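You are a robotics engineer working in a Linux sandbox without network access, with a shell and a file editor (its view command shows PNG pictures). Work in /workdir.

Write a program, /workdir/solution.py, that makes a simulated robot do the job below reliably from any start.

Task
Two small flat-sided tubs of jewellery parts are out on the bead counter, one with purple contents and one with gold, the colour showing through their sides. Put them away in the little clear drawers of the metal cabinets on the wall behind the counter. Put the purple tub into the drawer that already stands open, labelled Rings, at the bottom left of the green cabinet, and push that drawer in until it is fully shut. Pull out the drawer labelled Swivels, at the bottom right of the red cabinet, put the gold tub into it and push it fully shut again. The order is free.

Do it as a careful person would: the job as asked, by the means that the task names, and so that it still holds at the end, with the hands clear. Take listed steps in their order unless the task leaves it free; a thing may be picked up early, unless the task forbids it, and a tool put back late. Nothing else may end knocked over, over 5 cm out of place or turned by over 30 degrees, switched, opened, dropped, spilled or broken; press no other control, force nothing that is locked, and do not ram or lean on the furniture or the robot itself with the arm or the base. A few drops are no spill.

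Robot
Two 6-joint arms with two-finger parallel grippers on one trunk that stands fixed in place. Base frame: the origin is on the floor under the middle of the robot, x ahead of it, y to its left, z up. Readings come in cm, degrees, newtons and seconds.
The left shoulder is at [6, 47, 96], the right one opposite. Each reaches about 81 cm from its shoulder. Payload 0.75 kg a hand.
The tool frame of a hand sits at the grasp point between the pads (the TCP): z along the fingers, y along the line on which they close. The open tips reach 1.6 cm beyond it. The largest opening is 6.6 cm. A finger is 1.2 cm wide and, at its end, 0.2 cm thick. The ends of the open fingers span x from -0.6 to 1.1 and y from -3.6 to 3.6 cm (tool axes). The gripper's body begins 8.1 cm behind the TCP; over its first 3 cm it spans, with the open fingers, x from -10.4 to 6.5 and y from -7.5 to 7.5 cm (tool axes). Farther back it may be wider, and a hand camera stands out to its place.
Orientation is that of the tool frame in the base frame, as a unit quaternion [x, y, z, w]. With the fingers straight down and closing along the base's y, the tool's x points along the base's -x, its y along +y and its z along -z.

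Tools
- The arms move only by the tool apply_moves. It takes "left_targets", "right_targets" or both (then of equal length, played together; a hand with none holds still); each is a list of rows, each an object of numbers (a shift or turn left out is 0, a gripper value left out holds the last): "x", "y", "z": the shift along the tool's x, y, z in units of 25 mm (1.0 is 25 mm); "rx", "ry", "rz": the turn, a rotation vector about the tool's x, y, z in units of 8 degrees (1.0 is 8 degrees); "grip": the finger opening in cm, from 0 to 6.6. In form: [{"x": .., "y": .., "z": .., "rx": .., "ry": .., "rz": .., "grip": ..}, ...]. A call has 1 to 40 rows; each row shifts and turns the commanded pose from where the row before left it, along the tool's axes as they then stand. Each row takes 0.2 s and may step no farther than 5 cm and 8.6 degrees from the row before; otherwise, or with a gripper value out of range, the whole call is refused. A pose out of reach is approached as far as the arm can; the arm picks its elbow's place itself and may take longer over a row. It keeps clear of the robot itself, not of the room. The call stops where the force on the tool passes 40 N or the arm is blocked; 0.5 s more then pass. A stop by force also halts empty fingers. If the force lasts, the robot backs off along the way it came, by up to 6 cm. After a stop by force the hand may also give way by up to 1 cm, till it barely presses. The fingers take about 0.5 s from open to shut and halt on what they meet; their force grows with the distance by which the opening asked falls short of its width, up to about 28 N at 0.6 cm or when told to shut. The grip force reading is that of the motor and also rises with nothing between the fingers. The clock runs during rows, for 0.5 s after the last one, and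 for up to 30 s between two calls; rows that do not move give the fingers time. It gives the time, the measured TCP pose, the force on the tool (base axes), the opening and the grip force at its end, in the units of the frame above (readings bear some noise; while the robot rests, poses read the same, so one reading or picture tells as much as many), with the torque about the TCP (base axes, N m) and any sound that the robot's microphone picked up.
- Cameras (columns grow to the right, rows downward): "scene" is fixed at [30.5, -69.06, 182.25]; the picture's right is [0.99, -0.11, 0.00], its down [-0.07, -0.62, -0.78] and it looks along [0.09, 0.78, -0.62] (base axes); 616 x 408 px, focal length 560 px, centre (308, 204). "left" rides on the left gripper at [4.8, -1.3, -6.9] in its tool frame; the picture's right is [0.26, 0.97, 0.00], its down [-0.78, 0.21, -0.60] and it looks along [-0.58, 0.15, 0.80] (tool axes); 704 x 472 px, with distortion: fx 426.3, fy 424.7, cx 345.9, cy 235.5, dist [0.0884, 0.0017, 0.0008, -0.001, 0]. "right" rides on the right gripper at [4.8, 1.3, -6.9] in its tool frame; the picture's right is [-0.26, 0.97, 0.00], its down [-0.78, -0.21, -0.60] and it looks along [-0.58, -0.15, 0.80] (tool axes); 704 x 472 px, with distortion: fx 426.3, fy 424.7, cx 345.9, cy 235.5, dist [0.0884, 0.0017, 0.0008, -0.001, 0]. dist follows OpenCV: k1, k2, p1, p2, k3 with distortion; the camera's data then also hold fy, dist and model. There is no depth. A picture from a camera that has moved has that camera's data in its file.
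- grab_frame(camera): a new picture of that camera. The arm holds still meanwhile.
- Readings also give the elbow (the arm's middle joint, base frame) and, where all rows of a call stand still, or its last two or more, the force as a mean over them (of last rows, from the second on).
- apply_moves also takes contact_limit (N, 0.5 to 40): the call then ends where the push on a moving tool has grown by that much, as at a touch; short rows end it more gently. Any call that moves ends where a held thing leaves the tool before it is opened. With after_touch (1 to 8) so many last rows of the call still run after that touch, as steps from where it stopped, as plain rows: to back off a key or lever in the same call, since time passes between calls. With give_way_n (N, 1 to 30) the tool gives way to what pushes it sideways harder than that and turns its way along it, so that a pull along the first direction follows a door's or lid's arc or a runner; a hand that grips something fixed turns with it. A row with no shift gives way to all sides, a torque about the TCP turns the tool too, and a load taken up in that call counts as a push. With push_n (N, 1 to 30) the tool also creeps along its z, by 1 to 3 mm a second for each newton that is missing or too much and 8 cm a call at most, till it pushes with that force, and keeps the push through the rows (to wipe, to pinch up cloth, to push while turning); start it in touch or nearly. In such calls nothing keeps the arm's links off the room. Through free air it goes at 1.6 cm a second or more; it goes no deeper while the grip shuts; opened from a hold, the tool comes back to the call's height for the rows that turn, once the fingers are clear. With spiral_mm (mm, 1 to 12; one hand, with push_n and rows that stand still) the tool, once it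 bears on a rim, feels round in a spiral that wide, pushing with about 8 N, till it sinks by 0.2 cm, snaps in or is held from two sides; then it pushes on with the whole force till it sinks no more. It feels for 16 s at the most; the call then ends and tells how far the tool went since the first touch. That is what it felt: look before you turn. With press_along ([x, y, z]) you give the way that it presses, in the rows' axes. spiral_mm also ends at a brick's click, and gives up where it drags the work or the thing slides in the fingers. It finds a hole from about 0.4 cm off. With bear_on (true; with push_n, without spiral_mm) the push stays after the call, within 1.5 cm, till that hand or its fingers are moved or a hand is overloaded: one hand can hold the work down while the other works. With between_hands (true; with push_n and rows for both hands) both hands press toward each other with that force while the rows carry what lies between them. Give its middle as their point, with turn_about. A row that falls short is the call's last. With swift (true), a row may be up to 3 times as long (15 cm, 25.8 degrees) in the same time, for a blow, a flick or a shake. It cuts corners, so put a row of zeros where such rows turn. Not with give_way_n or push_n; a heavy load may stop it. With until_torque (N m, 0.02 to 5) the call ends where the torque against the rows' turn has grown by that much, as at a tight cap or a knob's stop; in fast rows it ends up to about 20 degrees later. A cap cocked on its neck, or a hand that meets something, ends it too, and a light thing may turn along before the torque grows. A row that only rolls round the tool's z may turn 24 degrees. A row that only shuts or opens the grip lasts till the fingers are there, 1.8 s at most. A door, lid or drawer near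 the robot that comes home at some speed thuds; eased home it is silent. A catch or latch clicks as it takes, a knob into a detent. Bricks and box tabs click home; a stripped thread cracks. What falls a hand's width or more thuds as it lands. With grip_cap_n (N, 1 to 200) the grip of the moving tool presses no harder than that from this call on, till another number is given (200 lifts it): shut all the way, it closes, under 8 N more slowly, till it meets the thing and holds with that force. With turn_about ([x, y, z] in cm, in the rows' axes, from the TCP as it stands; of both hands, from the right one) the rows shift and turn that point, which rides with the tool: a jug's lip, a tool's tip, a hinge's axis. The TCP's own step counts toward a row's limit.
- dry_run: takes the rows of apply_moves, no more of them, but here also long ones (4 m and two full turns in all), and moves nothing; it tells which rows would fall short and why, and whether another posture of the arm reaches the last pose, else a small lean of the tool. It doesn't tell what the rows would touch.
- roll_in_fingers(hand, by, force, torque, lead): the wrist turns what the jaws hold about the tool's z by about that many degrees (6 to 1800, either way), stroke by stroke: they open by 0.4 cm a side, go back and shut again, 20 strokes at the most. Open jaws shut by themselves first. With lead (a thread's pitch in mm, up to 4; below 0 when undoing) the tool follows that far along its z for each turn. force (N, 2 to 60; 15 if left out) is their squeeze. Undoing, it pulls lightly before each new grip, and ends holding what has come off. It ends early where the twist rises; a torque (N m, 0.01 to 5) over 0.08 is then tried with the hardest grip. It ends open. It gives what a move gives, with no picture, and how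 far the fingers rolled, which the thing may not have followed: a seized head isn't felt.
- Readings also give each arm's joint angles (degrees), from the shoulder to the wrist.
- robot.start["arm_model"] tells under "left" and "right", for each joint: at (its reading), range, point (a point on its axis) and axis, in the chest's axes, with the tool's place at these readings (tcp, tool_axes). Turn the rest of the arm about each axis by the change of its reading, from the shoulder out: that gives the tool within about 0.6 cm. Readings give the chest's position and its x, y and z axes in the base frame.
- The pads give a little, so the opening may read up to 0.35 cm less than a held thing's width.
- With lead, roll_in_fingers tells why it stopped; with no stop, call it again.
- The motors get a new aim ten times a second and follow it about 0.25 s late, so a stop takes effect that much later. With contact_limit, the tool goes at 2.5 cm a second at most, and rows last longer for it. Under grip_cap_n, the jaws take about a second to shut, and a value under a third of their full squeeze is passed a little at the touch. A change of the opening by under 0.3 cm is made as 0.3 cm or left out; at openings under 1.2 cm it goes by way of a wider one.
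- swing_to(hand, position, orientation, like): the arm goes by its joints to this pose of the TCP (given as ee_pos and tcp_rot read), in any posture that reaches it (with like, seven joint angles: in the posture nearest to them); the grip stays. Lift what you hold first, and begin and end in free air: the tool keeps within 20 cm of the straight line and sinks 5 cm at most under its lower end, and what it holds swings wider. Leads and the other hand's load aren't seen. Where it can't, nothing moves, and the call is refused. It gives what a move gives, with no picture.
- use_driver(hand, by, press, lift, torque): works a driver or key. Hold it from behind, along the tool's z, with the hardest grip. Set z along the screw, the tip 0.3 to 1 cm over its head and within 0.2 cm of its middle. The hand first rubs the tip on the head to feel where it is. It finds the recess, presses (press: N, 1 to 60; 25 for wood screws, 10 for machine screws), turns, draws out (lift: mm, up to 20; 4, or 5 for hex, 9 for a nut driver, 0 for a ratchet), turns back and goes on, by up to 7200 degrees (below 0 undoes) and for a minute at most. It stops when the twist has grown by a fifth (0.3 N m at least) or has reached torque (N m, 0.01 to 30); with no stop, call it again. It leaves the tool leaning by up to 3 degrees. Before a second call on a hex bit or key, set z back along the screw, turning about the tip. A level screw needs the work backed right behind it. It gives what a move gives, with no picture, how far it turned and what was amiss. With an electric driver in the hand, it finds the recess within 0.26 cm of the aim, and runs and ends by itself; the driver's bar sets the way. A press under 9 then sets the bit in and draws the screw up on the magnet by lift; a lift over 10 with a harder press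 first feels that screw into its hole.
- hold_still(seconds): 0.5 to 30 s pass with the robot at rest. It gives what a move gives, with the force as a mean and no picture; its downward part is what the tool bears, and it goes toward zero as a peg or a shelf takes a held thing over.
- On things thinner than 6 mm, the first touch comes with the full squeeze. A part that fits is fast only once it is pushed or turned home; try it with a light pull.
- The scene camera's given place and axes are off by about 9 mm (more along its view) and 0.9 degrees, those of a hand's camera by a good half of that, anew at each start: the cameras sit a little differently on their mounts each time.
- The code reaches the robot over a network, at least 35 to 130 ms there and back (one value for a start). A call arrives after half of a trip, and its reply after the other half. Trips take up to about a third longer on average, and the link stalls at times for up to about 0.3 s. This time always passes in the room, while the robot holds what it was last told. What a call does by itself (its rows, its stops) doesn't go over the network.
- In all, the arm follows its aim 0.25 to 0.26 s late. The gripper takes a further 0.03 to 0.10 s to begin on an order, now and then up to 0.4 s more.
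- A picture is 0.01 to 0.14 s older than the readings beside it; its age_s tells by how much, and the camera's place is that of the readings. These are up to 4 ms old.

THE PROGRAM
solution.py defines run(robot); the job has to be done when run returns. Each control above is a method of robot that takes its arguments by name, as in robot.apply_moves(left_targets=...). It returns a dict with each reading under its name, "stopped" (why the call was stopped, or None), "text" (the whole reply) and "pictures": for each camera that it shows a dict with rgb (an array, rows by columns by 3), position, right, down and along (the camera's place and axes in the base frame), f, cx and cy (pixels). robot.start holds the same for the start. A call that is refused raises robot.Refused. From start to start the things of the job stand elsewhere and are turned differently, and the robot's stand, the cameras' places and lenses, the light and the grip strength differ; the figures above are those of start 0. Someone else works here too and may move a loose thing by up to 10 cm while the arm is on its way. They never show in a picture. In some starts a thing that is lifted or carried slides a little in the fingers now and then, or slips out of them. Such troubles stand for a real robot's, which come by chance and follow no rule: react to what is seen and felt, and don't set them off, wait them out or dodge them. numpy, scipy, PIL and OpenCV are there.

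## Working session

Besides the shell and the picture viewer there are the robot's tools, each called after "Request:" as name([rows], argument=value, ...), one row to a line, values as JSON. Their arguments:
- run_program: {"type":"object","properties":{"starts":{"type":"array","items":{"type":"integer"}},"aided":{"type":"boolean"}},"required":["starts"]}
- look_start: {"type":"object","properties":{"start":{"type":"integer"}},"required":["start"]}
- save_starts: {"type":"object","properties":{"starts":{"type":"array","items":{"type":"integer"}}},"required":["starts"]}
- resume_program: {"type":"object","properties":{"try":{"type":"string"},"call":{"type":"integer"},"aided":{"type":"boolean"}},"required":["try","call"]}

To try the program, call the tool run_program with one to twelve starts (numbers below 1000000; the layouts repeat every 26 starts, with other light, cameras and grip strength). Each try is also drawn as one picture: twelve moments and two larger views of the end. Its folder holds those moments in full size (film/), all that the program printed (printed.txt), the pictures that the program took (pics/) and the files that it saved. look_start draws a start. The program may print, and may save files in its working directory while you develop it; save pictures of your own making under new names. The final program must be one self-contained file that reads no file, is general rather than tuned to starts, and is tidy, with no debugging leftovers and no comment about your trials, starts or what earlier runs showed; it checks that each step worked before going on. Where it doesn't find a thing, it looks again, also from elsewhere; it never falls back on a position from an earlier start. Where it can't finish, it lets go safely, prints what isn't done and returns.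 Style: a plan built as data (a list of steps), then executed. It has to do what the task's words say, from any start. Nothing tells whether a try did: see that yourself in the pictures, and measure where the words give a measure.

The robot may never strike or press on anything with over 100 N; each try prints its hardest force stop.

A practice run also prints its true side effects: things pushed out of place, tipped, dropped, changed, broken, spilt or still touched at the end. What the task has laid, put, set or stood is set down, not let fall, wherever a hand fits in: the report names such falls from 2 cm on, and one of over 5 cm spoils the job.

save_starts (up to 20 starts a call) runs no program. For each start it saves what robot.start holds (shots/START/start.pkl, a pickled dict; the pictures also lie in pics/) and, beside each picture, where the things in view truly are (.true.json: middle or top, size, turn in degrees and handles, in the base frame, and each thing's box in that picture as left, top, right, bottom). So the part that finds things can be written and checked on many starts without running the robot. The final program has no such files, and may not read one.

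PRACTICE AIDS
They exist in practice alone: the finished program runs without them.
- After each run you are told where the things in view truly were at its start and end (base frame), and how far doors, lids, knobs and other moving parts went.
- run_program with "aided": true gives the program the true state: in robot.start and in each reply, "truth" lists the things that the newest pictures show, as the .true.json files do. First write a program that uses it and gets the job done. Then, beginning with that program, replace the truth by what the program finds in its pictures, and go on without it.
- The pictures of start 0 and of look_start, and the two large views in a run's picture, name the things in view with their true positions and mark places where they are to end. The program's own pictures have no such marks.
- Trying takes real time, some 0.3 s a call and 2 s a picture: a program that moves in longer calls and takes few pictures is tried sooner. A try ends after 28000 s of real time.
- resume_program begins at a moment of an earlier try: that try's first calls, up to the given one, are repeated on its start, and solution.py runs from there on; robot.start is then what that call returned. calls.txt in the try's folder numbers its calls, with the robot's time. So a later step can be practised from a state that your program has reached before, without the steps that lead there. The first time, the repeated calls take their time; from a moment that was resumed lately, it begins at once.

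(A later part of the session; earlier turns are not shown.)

```bash
cd /workdir; ls runs | tail -12; cat src/z_dev.py; for s in 23 24; do echo == $s; grep -n -i -B8 -A6 "stop" runs/060_start$s/dev.txt | head -80; done
```

```text
056_start780023
057_start780007
058_start520011
058_start520016
058_start520017
058_start780004
058_start780007
058_start780010
059_start520016
060_start0
060_start23
060_start24


# ======== development harness
import pickle, time, functools, traceback
np.set_printoptions(precision=2, suppress=True, linewidth=200)
LOG, OUT, DEPTH, ROBOT = [], open("dev.txt", "w"), [0], [None]
def heading_of(frame): return np.degrees(np.arctan2(frame[1, 0], frame[0, 0]))
def say(*a): print(" " * DEPTH[0], *a, file=OUT, flush=True)
def brief(T): return f"{T[:3,3]} h{heading_of(T):.0f} s{slant(T):.0f}"
def wrap(cls, name, after=None, enter=False):
    f = getattr(cls, name)
    @functools.wraps(f)
    def g(self, *a, **k):
        if enter: say(">", name, *[x.side if isinstance(x, Arm) else x for x in a if isinstance(x, (str, Arm))]); DEPTH[0] += 1
        before = self.tool() if isinstance(self, Arm) else None
        try: r = f(self, *a, **k)
        except Trouble as e:
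            if enter: say("! ", e)
            raise
        finally:
            if enter: DEPTH[0] -= 1
        if after: after(self, r, before, *a, **k)
        return r
    setattr(cls, name, g); return g
def a_view(s, v, b):
    v.index = len(LOG); LOG.append(dict(pic=v.picture, tool=s.tool(), mount=s.mount, op=s.opening(), held=s.held, side=s.side, outs=None, tub=None))
def a_locate(s, r, b, v, outs, drawer=None, unsure=0):
    LOG[v.index].update(tool=s.tool(), outs=dict(outs, **({drawer: r} if drawer and r is not None else {})))
    say(f"#{v.index} t{s.reply['t']:.0f} locate {drawer} {r if r is None else round(r,2)} n{FIT[0].count} {FIT[0].share:.2f} corr {offset(b, s.tool())}")
def a_held(s, r, b, v, guess):
    LOG[v.index].update(held=r if r is not None else guess)
    say(f"#{v.index} held n{FIT[0].count} {FIT[0].share:.2f} change {FIT[0].change} op {s.opening()}")
def a_lid(s, r, b, guess, prior, camera, *a, **k):
    if not IN[0] and camera is s.camera:
        if hasattr(s, "index"): LOG[s.index].update(tub=r[0])
        say(f"#{getattr(s,'index','')} lid n{r[1].count} {r[1].share:.2f} change {r[1].change} at {brief(r[0])}")
IN = [0]; FIT = [None]
wrap(View, "fit", lambda s, r, b, *a, **k: FIT.__setitem__(0, r))
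_tubs = View.tubs
def tubs(s):
    IN[0] = 1; r = _tubs(s); IN[0] = 0
    if not hasattr(s, "index"): s.index = len(LOG); LOG.append(dict(pic=s.picture, tool=s.camera, mount=np.eye(4), op=None, held=None, side="scene", outs=None, tub=None))
    say(f"#{s.index} {LOG[s.index]['side']} tubs", *[f"{brief(t)} {rest_of(t)} {s.colour(t)}" for t in r]); return r
View.tubs = tubs
wrap(View, "fit_tipped", lambda s, r, b, *a: IN[0] or say(f"#{getattr(s,'index','')} tipped {r[1]:.2f} at {brief(r[0])} change {offset(a[0], r[0])}"))
wrap(Arm, "view", a_view); wrap(Arm, "locate", a_locate); wrap(Arm, "held_tub", a_held); wrap(View, "fit_lid", a_lid)
wrap(Arm, "settle", lambda s, r, b, goal, **k: say(f"settle miss {offset(s.tool(), goal)}") if np.abs(offset(s.tool(), goal)[:3]).max() > .25 else None)
wrap(Arm, "line", lambda s, r, b, goal, step=0, touching=False: touching and say(f"touch miss {offset(s.tool(), goal)} F {s.reply[s.side+'_wrist_force']} tip {placed(s.tool(), np.array([0,0,TIP_Z]))}" + (f" tub {brief(s.tool() @ s.held)} low {placed(s.tool() @ s.held, TUB_CORNERS)[:,2].min():.2f}" if s.held is not None else "")))
wrap(Arm, "grip", lambda s, r, b, o, **k: o < 6 and say(f"grip {o} -> {s.opening()} {s.reply[s.side+'_grip_force']}N moved {offset(b, s.tool())[:3]}", *[l for l in s.reply['text'].splitlines() if 'sound' in l or 'heard' in l]))
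wrap(Job, "choose", lambda s, r, b, *a: say(f"choose {r[0].arm.side} style {r[0].style} h{heading_of(r[0].tool):.0f} cost {r[0].cost:.2f}", "" if r[1] is None else "STAGE " + rest_of(r[1]) + brief(r[1])))
for n in ("find", "draw_nearer", "take", "set_down", "recover", "lies_in"): wrap(Job, n, enter=True)
W = {n: wrap(Job, n, enter=True) for n in {f.__name__ for w, f, *a in PLAN}}
PLAN = [(w, W[f.__name__], *a) for w, f, *a in PLAN]
wrap(View, "drawer_out", lambda s, r, b, d: say(f"   scan {r}") if r is None else None)
_run = run
class Spy:
    def __init__(s, r):
        s.r = r; s.start = r.start; s.Refused = r.Refused; s.yr = None; s.last = {}
        for c in ("left", "right"):
            if c not in s.start["pictures"]: s.start["pictures"].update(r.grab_frame(camera=c)["pictures"])
    def grab_frame(s, **k):
        g = s.r.grab_frame(**k)
        for t in g.get("truth", []):
            if t["name"] == "rings drawer": s.yr = t["centre"][1]
        for t in g.get("truth", []):
            if s.yr is not None and t["name"].split()[0] in ("rings", "swivels") and "compart" not in t["name"]:
                o = f"{t['now']}" if "now" in t else f"{np.array(t['centre']) - s.yr * Y} yaw {t['yaw']} tilt {t.get('tilt')}"
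                if s.last.get(t["name"]) != o: say("   TRUE", t["name"], o)
                s.last[t["name"]] = o
        return g
    def apply_moves(s, **k):
        r = s.r.apply_moves(**k)
        if r["stopped"]: say("STOP", r["stopped"][:150], r["left_wrist_force"], r["right_wrist_force"])
        for l in r["text"].splitlines():
            if not l.startswith(("t:", "left", "right", "chest", "stopped", "stops so far")): say("TEXT", l[:200])
        return r
def run(robot):
    try: _run(Spy(robot))
    finally:
        for e in LOG:
            e["pic"] = dict(e["pic"], rgb=cv2.imencode(".png", np.asarray(e["pic"]["rgb"]))[1])
        pickle.dump(LOG, open("log.pkl", "wb"))
_drawn_in = drawn_in
def drawn_in(arm, tool, room):
    t0 = time.process_time(); r = _drawn_in(arm, tool, room)
    say("DRAWN", brief(tool @ arm.held), "->", None if r is None else (r - tool)[:3, 3], f"strain {arm.strain(tool):.2f} {time.process_time() - t0:.2f}s")
    return r
== 23
21-   #8 scene tubs
22-   #9 t85 locate Rings 11.49 n421 0.71 corr [ 0.44  0.48 -0.49  1.25  1.57 -1.27]
23-   #10 right tubs [37.82  4.89 88.43] h93 s0 upright None [37.42 10.93 88.36] h4 s0 upright purple
24-  choose left style (5, 1.0) h4 cost 4.91 
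25-  #11 left tubs [37.81  4.76 88.58] h94 s0 upright purple [37.45 10.32 88.57] h4 s0 upright gold
26-  choose left style (5, 1.0) h4 cost 4.88 
27-  > take purple
28-   #12 lid n65 0.76 change [ 0.01  0.1  -0.02 -0.23  0.32  0.13] at [37.46 10.42 88.55] h4 s0
29:   STOP stopped in row 1 (left hand): the force on the tool passed its limit at 40 N (the readings are from after the stop); the commanded pose is now the mea [2.2, -4.5, 5.3] [2.4, -0.5, 4.3]
30:   !  the left arm stopped in row 1 (left hand): the force on the tool passed its limit at 40 N (the readings are from after the stop); the commanded pose is now the measured one
31:  !  the left arm stopped in row 1 (left hand): the force on the tool passed its limit at 40 N (the readings are from after the stop); the commanded pose is now the measured one
32- > recover
33- > stow purple Rings
34-  > find purple
35-   #13 scene tubs
36-   #14 left tubs [37.94  4.62 88.84] h94 s0 upright None [37.39 10.3  88.76] h4 s0 upright None
37-   #15 scene tubs
--
61-   #26 t180 locate Rings 11.48 n568 0.73 corr [ 0.07  0.11  0.17 -0.24 -0.19  0.32]
62-   #26 lid n85 0.99 change [-0.07 -0.28 -0.11 -0.18 -1.12 -6.05] at [ 60.28  -0.28 101.34] h-6 s1
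63- > shut Rings
64-  #27 t183 locate Rings 11.48 n501 0.71 corr [ 0.01 -0.02  0.    0.09  0.01 -0.08]
65-  grip 0 -> 0.0 24.3N moved [-0.01  0.01 -0.01]
66-  touch miss [ 0.25  0.29  0.62 -0.49 -1.   -0.16] F [-21.0, 20.1, -0.5] tip [ 65.41  -0.23 101.41]
67-  #28 t200 locate Rings 0.11 n233 0.65 corr [-0.01 -0.11 -0.16 -0.02  0.25 -0.2 ]
68-  grip 0 -> 0.0 25.7N moved [-0.07 -0.06  0.04]
69:  STOP stopped in row 14 (left hand): the force on the tool passed its limit at 40 N (the readings are from after the stop); the commanded pose is now the me [9.2, -9.6, 2.6] [-0.4, -0.9, -0.2]
70-  touch miss [ 0.56  0.44 -0.11 -0.03  0.24  0.11] F [9.2, -9.6, 2.6] tip [ 65.35  -0.39 102.18]
71-  #29 t213 locate Rings 0.02 n265 0.68 corr [-0.04 -0.    0.01 -0.06  0.07 -0.08]
72- > pull Swivels
73-  #30 t217 locate Swivels 0.0 n492 0.74 corr [ 0.1   0.18  0.08 -0.02 -0.42  0.17]
74-  grip 4.8 -> 4.8 0.0N moved [-0.1   0.19 -0.1 ]
75-  #31 t222 locate Swivels 0.01 n149 0.69 corr [-0.01 -0.12 -0.02 -0.02  0.12 -0.09]
== 24
4-   #0 scene tubs [39.08  1.99 88.59] h88 s0 upright gold [36.56 -5.84 88.64] h-1 s0 upright purple
5-  > pull Rings
6-   #1 t18 locate Rings 11.48 n477 0.72 corr [-0.98  0.63 -0.16 -3.26 -0.23  3.04]
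7-  HOOK [36.56 -5.84 88.64] h-1 s0 right [38.76 -1.39 88.52] h64 s150 cost 2.3
8-  #2 right tubs [36.11 -6.3  88.48] h-0 s0 upright purple [38.49  1.59 88.02] h89 s0 upright None
9-  HOOK [36.11 -6.3  88.48] h-0 s0 right [38.32 -1.84 88.36] h64 s150 cost 1.7
10-  > draw_nearer right
11-   grip 3 -> 3.0 0.0N moved [ 0.01 -0.02  0.04]
12:   STOP stopped in row 2 (right hand): the force on the tool passed its limit at 40 N (the readings are from after the stop); the commanded pose is now the me [-0.1, -0.5, 0.5] [-2.7, -1.0, 0.1]
13:   !  the right arm stopped in row 2 (right hand): the force on the tool passed its limit at 40 N (the readings are from after the stop); the commanded pose is now the measured one
14:  !  the right arm stopped in row 2 (right hand): the force on the tool passed its limit at 40 N (the readings are from after the stop); the commanded pose is now the measured one
15- > recover
16- > stow purple Rings
17-  > find purple
18-   #3 scene tubs [38.    3.23 88.58] h86 s0 upright gold
19-   #4 right tubs [37.64  2.58 88.51] h86 s0 upright None
20-   #5 scene tubs [37.99  3.24 88.59] h86 s0 upright gold [36.57 -5.81 88.59] h-1 s0 upright purple
```

```bash
cd /workdir; cat src/a_geo.py; cat dev/cover.py
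```

```text
"""Put the purple tub into the Rings drawer and the gold tub into the Swivels drawer.

Lengths are in cm, angles in degrees, and poses are 4 x 4 matrices. The room frame has the axes of
the base frame, shifted so that the Rings drawer lies at y = 0. The arm's readings are too rough
for drawers this small, so each hand is steered by its camera, which is first located against its
own fingers and then against the cabinets.

The fingers are too thick to go down into a drawer beside a tub. A tub is therefore held at one
end, lowered with its other end down until that end is on the drawer's floor, and then let go.
"""
import itertools
from collections import namedtuple

import cv2
import numpy as np
from scipy.spatial.transform import Rotation

X, Y, Z = np.eye(3)
CUBE = np.array(list(itertools.product((-1, 1), repeat=3)))

# The furniture, in the room frame.
COUNTER_Z, COUNTER_X = 86.0, 23.0
DRAWER_Y = {"Rings": 0.0, "Swivels": 14.0}
COLUMN_PITCH, ROW_PITCH, TRAVEL = 8.2, 6.6, 11.5
HANDLE_X, HANDLE_Z, HANDLE_HALF = 64.2, 100.2, (0.25, 1.47, 0.53)
FRONT_X, FRONT_Z, FRONT_HALF = 65.82, 101.55, (3.61, 3.05)
LABEL_Z, LABEL_HALF = 102.53, (3.11, 0.92)
FRAME_X, FRAME_Z, FRAME_SIDE = 65.97, 97.82, 4.29
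FLOOR_Z, RIM_Z, INNER_HALF, OUTER_HALF = 98.8, 104.3, 3.3, 3.5

# A tub's frame lies in the middle of its lid, with x along its length and z up.
TUB_LENGTH, TUB_WIDTH, TUB_HEIGHT = 6.3, 4.7, 2.65

# The gripper, in the tool frame. A finger's sections are (z, least x, most x, inner y, outer y).
WIDE, TIP_Z = 6.6, 1.58
FINGER = np.array([(TIP_Z, -0.03, 0.94, 0.0, 0.23), (-3.3, -1.8, 1.95, 0.46, 2.3),
                   (-4.7, -2.6, 3.1, 0.6, 2.9), (-5.5, -2.7, 3.1, 0.7, 3.0)])


class Trouble(Exception):
    """A step did not work out."""


# ---------------------------------------------------------------- geometry

def unit(vector):
    return np.asarray(vector, float) / np.linalg.norm(vector)


def turn(axis, degrees):
    i, j = {"x": (1, 2), "y": (2, 0), "z": (0, 1)}[axis]
    cos, sin = np.cos(np.radians(degrees)), np.sin(np.radians(degrees))
    matrix = np.eye(3)
    matrix[i, i], matrix[i, j], matrix[j, i], matrix[j, j] = cos, -sin, sin, cos
    return matrix


def pose(position, rotation=np.eye(3)):
    matrix = np.eye(4)
    matrix[:3, :3], matrix[:3, 3] = rotation, position
    return matrix


def pointing(heading, tilt, lean=0.0, at=(0, 0, 0)):
    """A tool pose whose fingers tilt from straight down toward the heading, camera on top."""
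    rotation = turn("z", heading) @ turn("x", lean) @ turn("y", -tilt) @ turn("x", 180)
    return pose(at, rotation)


def shifted(frame, shift):
    return pose(frame[:3, 3] + shift, frame[:3, :3])


def nudged(frame, change):
    """The frame shifted and turned about its own origin; change may be a stack of 6-vectors."""
    change = np.asarray(change, float)
    out = np.broadcast_to(frame, change.shape[:-1] + (4, 4)).copy()
    out[..., :3, 3] += change[..., :3]
    spin = Rotation.from_rotvec(np.radians(change[..., 3:6])).as_matrix()
    out[..., :3, :3] = spin @ frame[:3, :3]
    return out


def offset(start, end):
    """The change that nudges start into end."""
    spin = Rotation.from_matrix(end[:3, :3] @ start[:3, :3].T).as_rotvec()
    return np.r_[end[:3, 3] - start[:3, 3], np.degrees(spin)]


def distance(one, other):
    return np.linalg.norm(one[:3, 3] - other[:3, 3])


def slant(frame):
    """How far a frame's z leans from the vertical."""
    return np.degrees(np.arccos(np.clip(frame[2, 2], -1, 1)))


def upmost(frame):
    """The axis of a frame, with its sign, that points most nearly up."""
    axis = np.abs(frame[2, :3]).argmax()
    return np.sign(frame[2, axis]) * np.eye(3)[axis]


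def level(frame):
    """The frame turned so that this axis points straight up."""
    lean = np.cross(frame[:3, :3] @ upmost(frame), Z) + 1e-12
    return nudged(frame, np.r_[0, 0, 0, unit(lean) * np.degrees(np.arcsin(np.linalg.norm(lean)))])


def with_point_at(frame, point, place):
    """The frame shifted so that this point of it lies at that place."""
    return pose(place - frame[:3, :3] @ point, frame[:3, :3])


def placed(frame, points):
    return points @ frame[:3, :3].T + frame[:3, 3]


def spread(*sigmas):
    return np.diag(np.square(sigmas))


def finger_corners(opening, side, sections):
    return np.array([(x, side * (opening / 2 + y), z) for z, x0, x1, y0, y1 in sections
                     for x in (x0, x1) for y in (y0, y1)])


TUB_SIZE, TUB_MIDDLE = np.array([TUB_LENGTH, TUB_WIDTH, TUB_HEIGHT]), -TUB_HEIGHT / 2 * Z
TUB_CORNERS = TUB_MIDDLE + TUB_SIZE / 2 * CUBE
FILLING_HALF, FILLING_MIDDLE, LID_THICKNESS = np.array([2.95, 2.15, 1.07]), -1.55 * Z, 0.4
RESTS = {"upright": np.eye(3), "on end": turn("y", 90), "on its side": turn("x", 90),
         "upside down": turn("x", 180)}


def rest_of(tub):
    """How a tub rests: one of RESTS."""
    x, y, z = upmost(tub)
    return "on end" if x else "on its side" if y else "upright" if z > 0 else "upside down"


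def top_of(tub):
    """The middle of a tub's upmost face."""
    return placed(tub, TUB_MIDDLE + upmost(tub) * TUB_SIZE / 2)


def apart(tub, other):
    """How far apart the middles of two tubs are along the counter."""
    return np.linalg.norm((placed(tub, TUB_MIDDLE) - placed(other, TUB_MIDDLE))[:2])


def resting(rest, x, y, heading, on=COUNTER_Z):
    """The pose of a tub that rests in this way on the counter, or at another height."""
    rotation = turn("z", heading) @ RESTS[rest]
    height = np.abs(rotation[2]) @ TUB_SIZE
    return with_point_at(pose(np.zeros(3), rotation), TUB_MIDDLE, (x, y, on + height / 2))

import pickle, glob, sys, numpy as np, itertools, multiprocessing as mp
sys.path.insert(0,'/workdir/dev')
import cur_final as S
start=pickle.load(open(sorted(glob.glob('/workdir/shots/*/start.pkl'))[0],'rb'))
class R: start=start
def one(a):
    x,y,seed=a; rng=np.random.default_rng(seed)
    job=S.Job(R); yr=rng.choice([-22.8,-12.8,-2.8,2.2,7.2,12.2,17.2])
    for arm in job.arms: arm.error[7]=-yr
    job.room.spare[:]=20
    drawer='Rings' if seed%2 else 'Swivels'
    job.room.outs={'Rings':11.5*(drawer=='Rings'),'Swivels':11.5*(drawer=='Swivels')}
    tub=S.resting('upright',x,y,rng.uniform(0,360)); job.room.tubs=[tub]
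    ok=bool(S.grasps(job.arms,tub,job.room,S.MOVING_STYLES))
    return x,y,'G' if ok else 'h' if S.best_hook(job.arms,tub,job.room) else '.'
xs,ys=(26,34,42,46,49,52,55,58),(-18,-12,-6,0,7,14,22,30)
jobs=[(x,y,i*6+k) for i,(x,y) in enumerate(itertools.product(xs,ys)) for k in range(6)]
with mp.Pool(8) as p: res=p.map(one,jobs)
print('x\\y',*[f'{y:^6}' for y in ys])
for x in xs: print(x,' ',*[''.join(sorted(r[2] for r in res if r[:2]==(x,y))) for y in ys])
```

```bash
cd /workdir; for s in 23 24 0; do echo == $s; sed -n 1,50p runs/060_start$s/dev.txt | cut -c1-220; done
```

```text
== 23
 > survey
 > stow purple Rings
  > find purple
   #0 scene tubs [38.69 -2.59 88.86] h81 s0 upright None [38.35  6.   88.69] h-3 s0 upright None
   #1 t18 locate Rings 11.47 n473 0.69 corr [ 0.56  1.05 -0.1  -1.12  0.27  1.95]
   #2 left tubs [38.45  5.45 89.03] h-3 s0 upright None [38.87 -3.17 88.97] h82 s0 upright purple
  > pull Rings
   #3 t26 locate Rings 11.47 n516 0.71 corr [ 0.01  0.    0.02 -0.07 -0.07 -0.11]
  HOOK [38.87 -3.17 88.97] h82 s0 left [43.09 -5.14 88.99] h-25 s142 cost 1.0
  #4 left tubs [39.13 -3.15 88.69] h82 s0 upright None
  HOOK [39.13 -3.15 88.69] h82 s0 left [39.59 -8.23 88.71] h-85 s142 cost 1.3
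  #5 left tubs [39.2  -3.29 88.67] h82 s0 upright None
  HOOK [39.2  -3.29 88.67] h82 s0 left [39.66 -8.35 88.55] h-85 s150 cost 0.4
  > draw_nearer left
   grip 3 -> 3.0 0.1N moved [ 0.03  0.01 -0.05]
   settle miss [ 0.32 -0.12 -0.03 -0.6  -0.61  0.48]
   touch miss [ 0.03  0.34  0.16 -0.27 -0.19 -0.05] F [12.6, -14.0, -2.2] tip [38.88 -0.51 87.01]
  > find purple
   #6 scene tubs
   #7 left tubs [37.76  4.7  88.73] h94 s0 upright None [37.36 10.23 88.75] h4 s0 upright None
   #8 scene tubs
   #9 t85 locate Rings 11.49 n421 0.71 corr [ 0.44  0.48 -0.49  1.25  1.57 -1.27]
   #10 right tubs [37.82  4.89 88.43] h93 s0 upright None [37.42 10.93 88.36] h4 s0 upright purple
  choose left style (5, 1.0) h4 cost 4.91 
  #11 left tubs [37.81  4.76 88.58] h94 s0 upright purple [37.45 10.32 88.57] h4 s0 upright gold
  choose left style (5, 1.0) h4 cost 4.88 
  > take purple
   #12 lid n65 0.76 change [ 0.01  0.1  -0.02 -0.23  0.32  0.13] at [37.46 10.42 88.55] h4 s0
   STOP stopped in row 1 (left hand): the force on the tool passed its limit at 40 N (the readings are from after the stop); the commanded pose is now the mea [2.2, -4.5, 5.3] [2.4, -0.5, 4.3]
   !  the left arm stopped in row 1 (left hand): the force on the tool passed its limit at 40 N (the readings are from after the stop); the commanded pose is now the measured one
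  !  the left arm stopped in row 1 (left hand): the force on the tool passed its limit at 40 N (the readings are from after the stop); the commanded pose is now the measured one
 > recover
 > stow purple Rings
  > find purple
   #13 scene tubs
   #14 left tubs [37.94  4.62 88.84] h94 s0 upright None [37.39 10.3  88.76] h4 s0 upright None
   #15 scene tubs
   #16 right tubs [37.92  5.11 88.46] h94 s0 upright purple [37.36 10.75 88.56] h4 s0 upright purple
   #17 scene tubs [37.93  5.02 88.29] h93 s0 upright None [37.29 10.95 88.62] h4 s0 upright None
   #18 left tubs [37.37 10.41 88.88] h4 s0 upright gold [37.9   4.73 89.02] h94 s0 upright purple
  > pull Rings
   #19 t140 locate Rings 11.47 n531 0.72 corr [-0.01  0.04 -0.01  0.05  0.   -0.01]
  choose left style (5, 1.0) h94 cost 2.75 
  #20 left tubs [37.83  4.76 88.61] h94 s0 upright None
  choose left style (5, 1.0) h94 cost 2.70 
  > take purple
   settle miss [-0.02  0.14 -0.34  0.33 -0.21 -0.38]
   #21 lid n86 1.00 change [ 0.01  0.14  0.01 -1.26  0.22  0.06] at [37.83  4.9  88.62] h94 s1
   grip 0 -> 4.58 33.5N moved [-0.03 -0.07 -0.03]
   DRAWN [37.81  4.93 92.72] h94 s0 -> None strain 0.00 0.01s
== 24
 > survey
 > stow purple Rings
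  > find purple
   #0 scene tubs [39.08  1.99 88.59] h88 s0 upright gold [36.56 -5.84 88.64] h-1 s0 upright purple
  > pull Rings
   #1 t18 locate Rings 11.48 n477 0.72 corr [-0.98  0.63 -0.16 -3.26 -0.23  3.04]
  HOOK [36.56 -5.84 88.64] h-1 s0 right [38.76 -1.39 88.52] h64 s150 cost 2.3
  #2 right tubs [36.11 -6.3  88.48] h-0 s0 upright purple [38.49  1.59 88.02] h89 s0 upright None
  HOOK [36.11 -6.3  88.48] h-0 s0 right [38.32 -1.84 88.36] h64 s150 cost 1.7
  > draw_nearer right
   grip 3 -> 3.0 0.0N moved [ 0.01 -0.02  0.04]
   STOP stopped in row 2 (right hand): the force on the tool passed its limit at 40 N (the readings are from after the stop); the commanded pose is now the me [-0.1, -0.5, 0.5] [-2.7, -1.0, 0.1]
   !  the right arm stopped in row 2 (right hand): the force on the tool passed its limit at 40 N (the readings are from after the stop); the commanded pose is now the measured one
  !  the right arm stopped in row 2 (right hand): the force on the tool passed its limit at 40 N (the readings are from after the stop); the commanded pose is now the measured one
 > recover
 > stow purple Rings
  > find purple
   #3 scene tubs [38.    3.23 88.58] h86 s0 upright gold
   #4 right tubs [37.64  2.58 88.51] h86 s0 upright None
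   #5 scene tubs [37.99  3.24 88.59] h86 s0 upright gold [36.57 -5.81 88.59] h-1 s0 upright purple
  > pull Rings
   #6 t64 locate Rings 11.46 n419 0.70 corr [ 0.02  0.01  0.01 -0.03  0.   -0.  ]
  choose right style (5, 1.0) h-1 cost 2.98 
  #7 right tubs [36.41 -6.64 88.36] h-1 s0 upright purple [37.8   2.54 88.2 ] h86 s0 upright gold
  choose right style (5, 1.0) h179 cost 1.95 
  #8 right tubs [37.55  2.5  88.09] h87 s0 upright gold [36.22 -6.69 88.41] h-1 s0 upright purple
  choose right style (5, 1.0) h179 cost 1.79 
  > take purple
   #9 lid n83 0.97 change [ 0.01  0.24  0.09 -0.42  0.12  0.25] at [36.23 -6.45 88.5 ] h-1 s0
   grip 0 -> 4.6 32.0N moved [-0.02 -0.   -0.07]
   DRAWN [36.36 -6.39 92.73] h-1 s0 -> None strain 0.00 0.00s
   #10 held n85 0.97 change [-0.1  -0.03  0.06  1.27 -0.57 -0.62] op 4.6
  #11 t98 locate Rings 11.46 n403 0.72 corr [-0.01  0.01 -0.01  0.01 -0.04  0.03]
  settle miss [ 0.1   0.02  0.27  0.69 -0.2  -0.4 ]
  #12 held n78 0.89 change [-0.07  0.03  0.1   0.05 -0.56  0.07] op 4.58
  #12 t101 locate Rings 11.48 n264 0.59 corr [ 0.01 -0.23  0.25  0.25 -0.88  0.07]
  settle miss [ 0.07 -0.14  0.53 -0.12 -0.17 -0.05]
  #13 held n86 0.98 change [-0.01 -0.01  0.01 -0.11 -0.06 -0.07] op 4.58
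  #13 t103 locate Rings 11.49 n136 0.49 corr [ 0.   -0.04 -0.04  0.01  0.03 -0.02]
  touch miss [-0.23  0.25 -0.22  0.29 -0.01  0.56] F [17.7, 15.6, 4.3] tip [ 60.21  -0.26 103.44] tub [ 58.01  -0.29 102.91] h-179 s41 low 98.84
  grip 5.2 -> 5.16 0.1N moved [-0.11  0.23  0.06]
  > lies_in right Rings
   #14 t112 locate Rings 11.45 n486 0.72 corr [ 0.06  0.03 -0.1  -0.05  0.36 -0.22]
   #14 lid n83 0.97 change [-1.03 -0.26 -0.17  0.04 -1.01  3.04] at [ 59.33  -0.26 101.28] h3 s1
 > shut Rings
  #15 t115 locate Rings 11.44 n505 0.72 corr [ 0.01 -0.   -0.02 -0.08  0.06 -0.09]
  grip 0 -> 0.0 25.3N moved [-0.02 -0.01 -0.26]
  TEXT heard: thud
  touch miss [ 0.25 -0.07  0.1  -0.07 -0.49  0.18] F [-29.7, -20.0, -4.2] tip [ 65.28   0.06 102.01]
  #16 t131 locate Rings 0.0 n177 0.73 corr [ 0.02 -0.02  0.1  -0.02 -0.04  0.02]
== 0
 > survey
 > stow purple Rings
  > find purple
   #0 scene tubs [31.22  9.47 88.79] h111 s0 upright gold [39.08 -6.56 88.8 ] h8 s0 upright purple
  > pull Rings
   #1 t18 locate Rings 11.47 n525 0.72 corr [-0.52 -0.57 -0.2  -4.91  0.99  0.77]
  HOOK [39.08 -6.56 88.8 ] h8 s0 left [ 43.08 -10.09  88.68] h-41 s150 cost 2.4
  #2 left tubs [39.22 -6.46 88.75] h7 s0 upright None
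  HOOK [39.22 -6.46 88.75] h7 s0 left [43.86 -9.27 88.63] h-31 s150 cost 0.3
  > draw_nearer left
   grip 3 -> 3.0 0.0N moved [ 0.07 -0.03  0.03]
   settle miss [-0.13 -0.09 -0.29  0.16  0.47  0.21]
   touch miss [-0.08 -0.02  0.3  -0.28 -0.45 -0.42] F [9.7, -14.9, -2.9] tip [36.91 -4.98 86.96]
  > find purple
   #3 scene tubs [32.76 -3.69 88.91] h18 s0 upright purple
  choose left style (5, 1.0) h-162 cost 2.13 
  #4 left tubs [32.58 -3.51 88.63] h19 s0 upright purple
  choose left style (5, 1.0) h-161 cost 1.79 
  > take purple
   #5 lid n86 1.00 change [ 0.08  0.04  0.   -0.14 -0.15  0.27] at [32.66 -3.47 88.63] h20 s0
   grip 0 -> 4.59 27.9N moved [ 0.06 -0.03 -0.08]
   DRAWN [32.68 -3.46 92.72] h20 s0 -> [3. 0. 0.] strain 0.00 0.01s
   #6 held n83 0.94 change [-0.14 -0.02  0.16 -0.43 -1.42 -0.03] op 4.59
  #7 t71 locate Rings 11.47 n392 0.74 corr [-0.02  0.05 -0.01  0.09 -0.09  0.09]
  #8 held n73 0.82 change [-0.11  0.04  0.33 -0.19  3.79 -0.2 ] op 4.59
  #8 t74 locate Rings 11.45 n277 0.61 corr [-0.06  0.21 -0.07 -0.16 -0.36  0.5 ]
  settle miss [-0.2  -0.06  0.27 -0.51 -0.2  -0.01]
  #9 held n77 0.87 change [-0.01 -0.02  0.01 -0.05 -0.2   0.09] op 4.59
  #9 t76 locate Rings 11.5 n169 0.52 corr [-0.02 -0.02 -0.02 -0.06  0.03 -0.02]
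  touch miss [ 0.12 -0.   -0.07  0.22 -0.08 -0.11] F [21.6, -21.5, 4.9] tip [ 59.34   0.   103.63] tub [ 57.49  -0.01 102.79] h-179 s44 low 98.66
  grip 5.2 -> 5.19 0.0N moved [ 0.02 -0.01  0.06]
  > lies_in left Rings
   #10 t85 locate Rings 11.36 n516 0.72 corr [ 0.09 -0.08  0.07  0.22  0.03 -0.09]
   #10 lid n86 1.00 change [-1.42 -0.01 -0.01 -0.1  -0.81  0.35] at [ 59.04  -0.01 101.44] h0 s1
 > shut Rings
  #11 t87 locate Rings 11.36 n515 0.72 corr [ 0.01 -0.01  0.01 -0.09  0.09 -0.02]
  grip 0 -> 0.0 21.5N moved [ 0.04 -0.01 -0.16]
  touch miss [ 0.14  0.08  0.16 -0.21 -0.43  0.02] F [-13.9, 8.8, 0.3] tip [ 65.39  -0.08 101.95]
  #12 t103 locate Rings 0.0 n186 0.74 corr [-0.07 -0.   -0.08 -0.02  0.13 -0.03]
 > pull Swivels
  #13 t108 locate Swivels 0.0 n513 0.75 corr [-0.01  0.05 -0.12  0.13 -0.02 -0.14]
  grip 4.8 -> 4.79 0.0N moved [-0.02  0.12  0.  ]
  #14 t113 locate Swivels 0.01 n132 0.68 corr [-0.03 -0.07 -0.01 -0.11  0.09 -0.04]
  #15 t117 locate None 0.0 n72 0.69 corr [-0.03 -0.06 -0.03  0.12 -0.04 -0.09]
  grip 0 -> 2.98 13.8N moved [0.12 0.16 0.01]
  touch miss [0.06 0.01 0.05 0.07 0.08 0.2 ] F [13.7, -8.1, -2.6] tip [53.32 13.99 99.4 ]
  grip 4.8 -> 4.78 0.1N moved [-0.05 -0.02  0.  ]
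  #16 t132 locate Swivels 11.39 n524 0.72 corr [ 0.06  0.06  0.11 -0.12 -0.09  0.2 ]
 > stow gold Swivels
  > find gold
```

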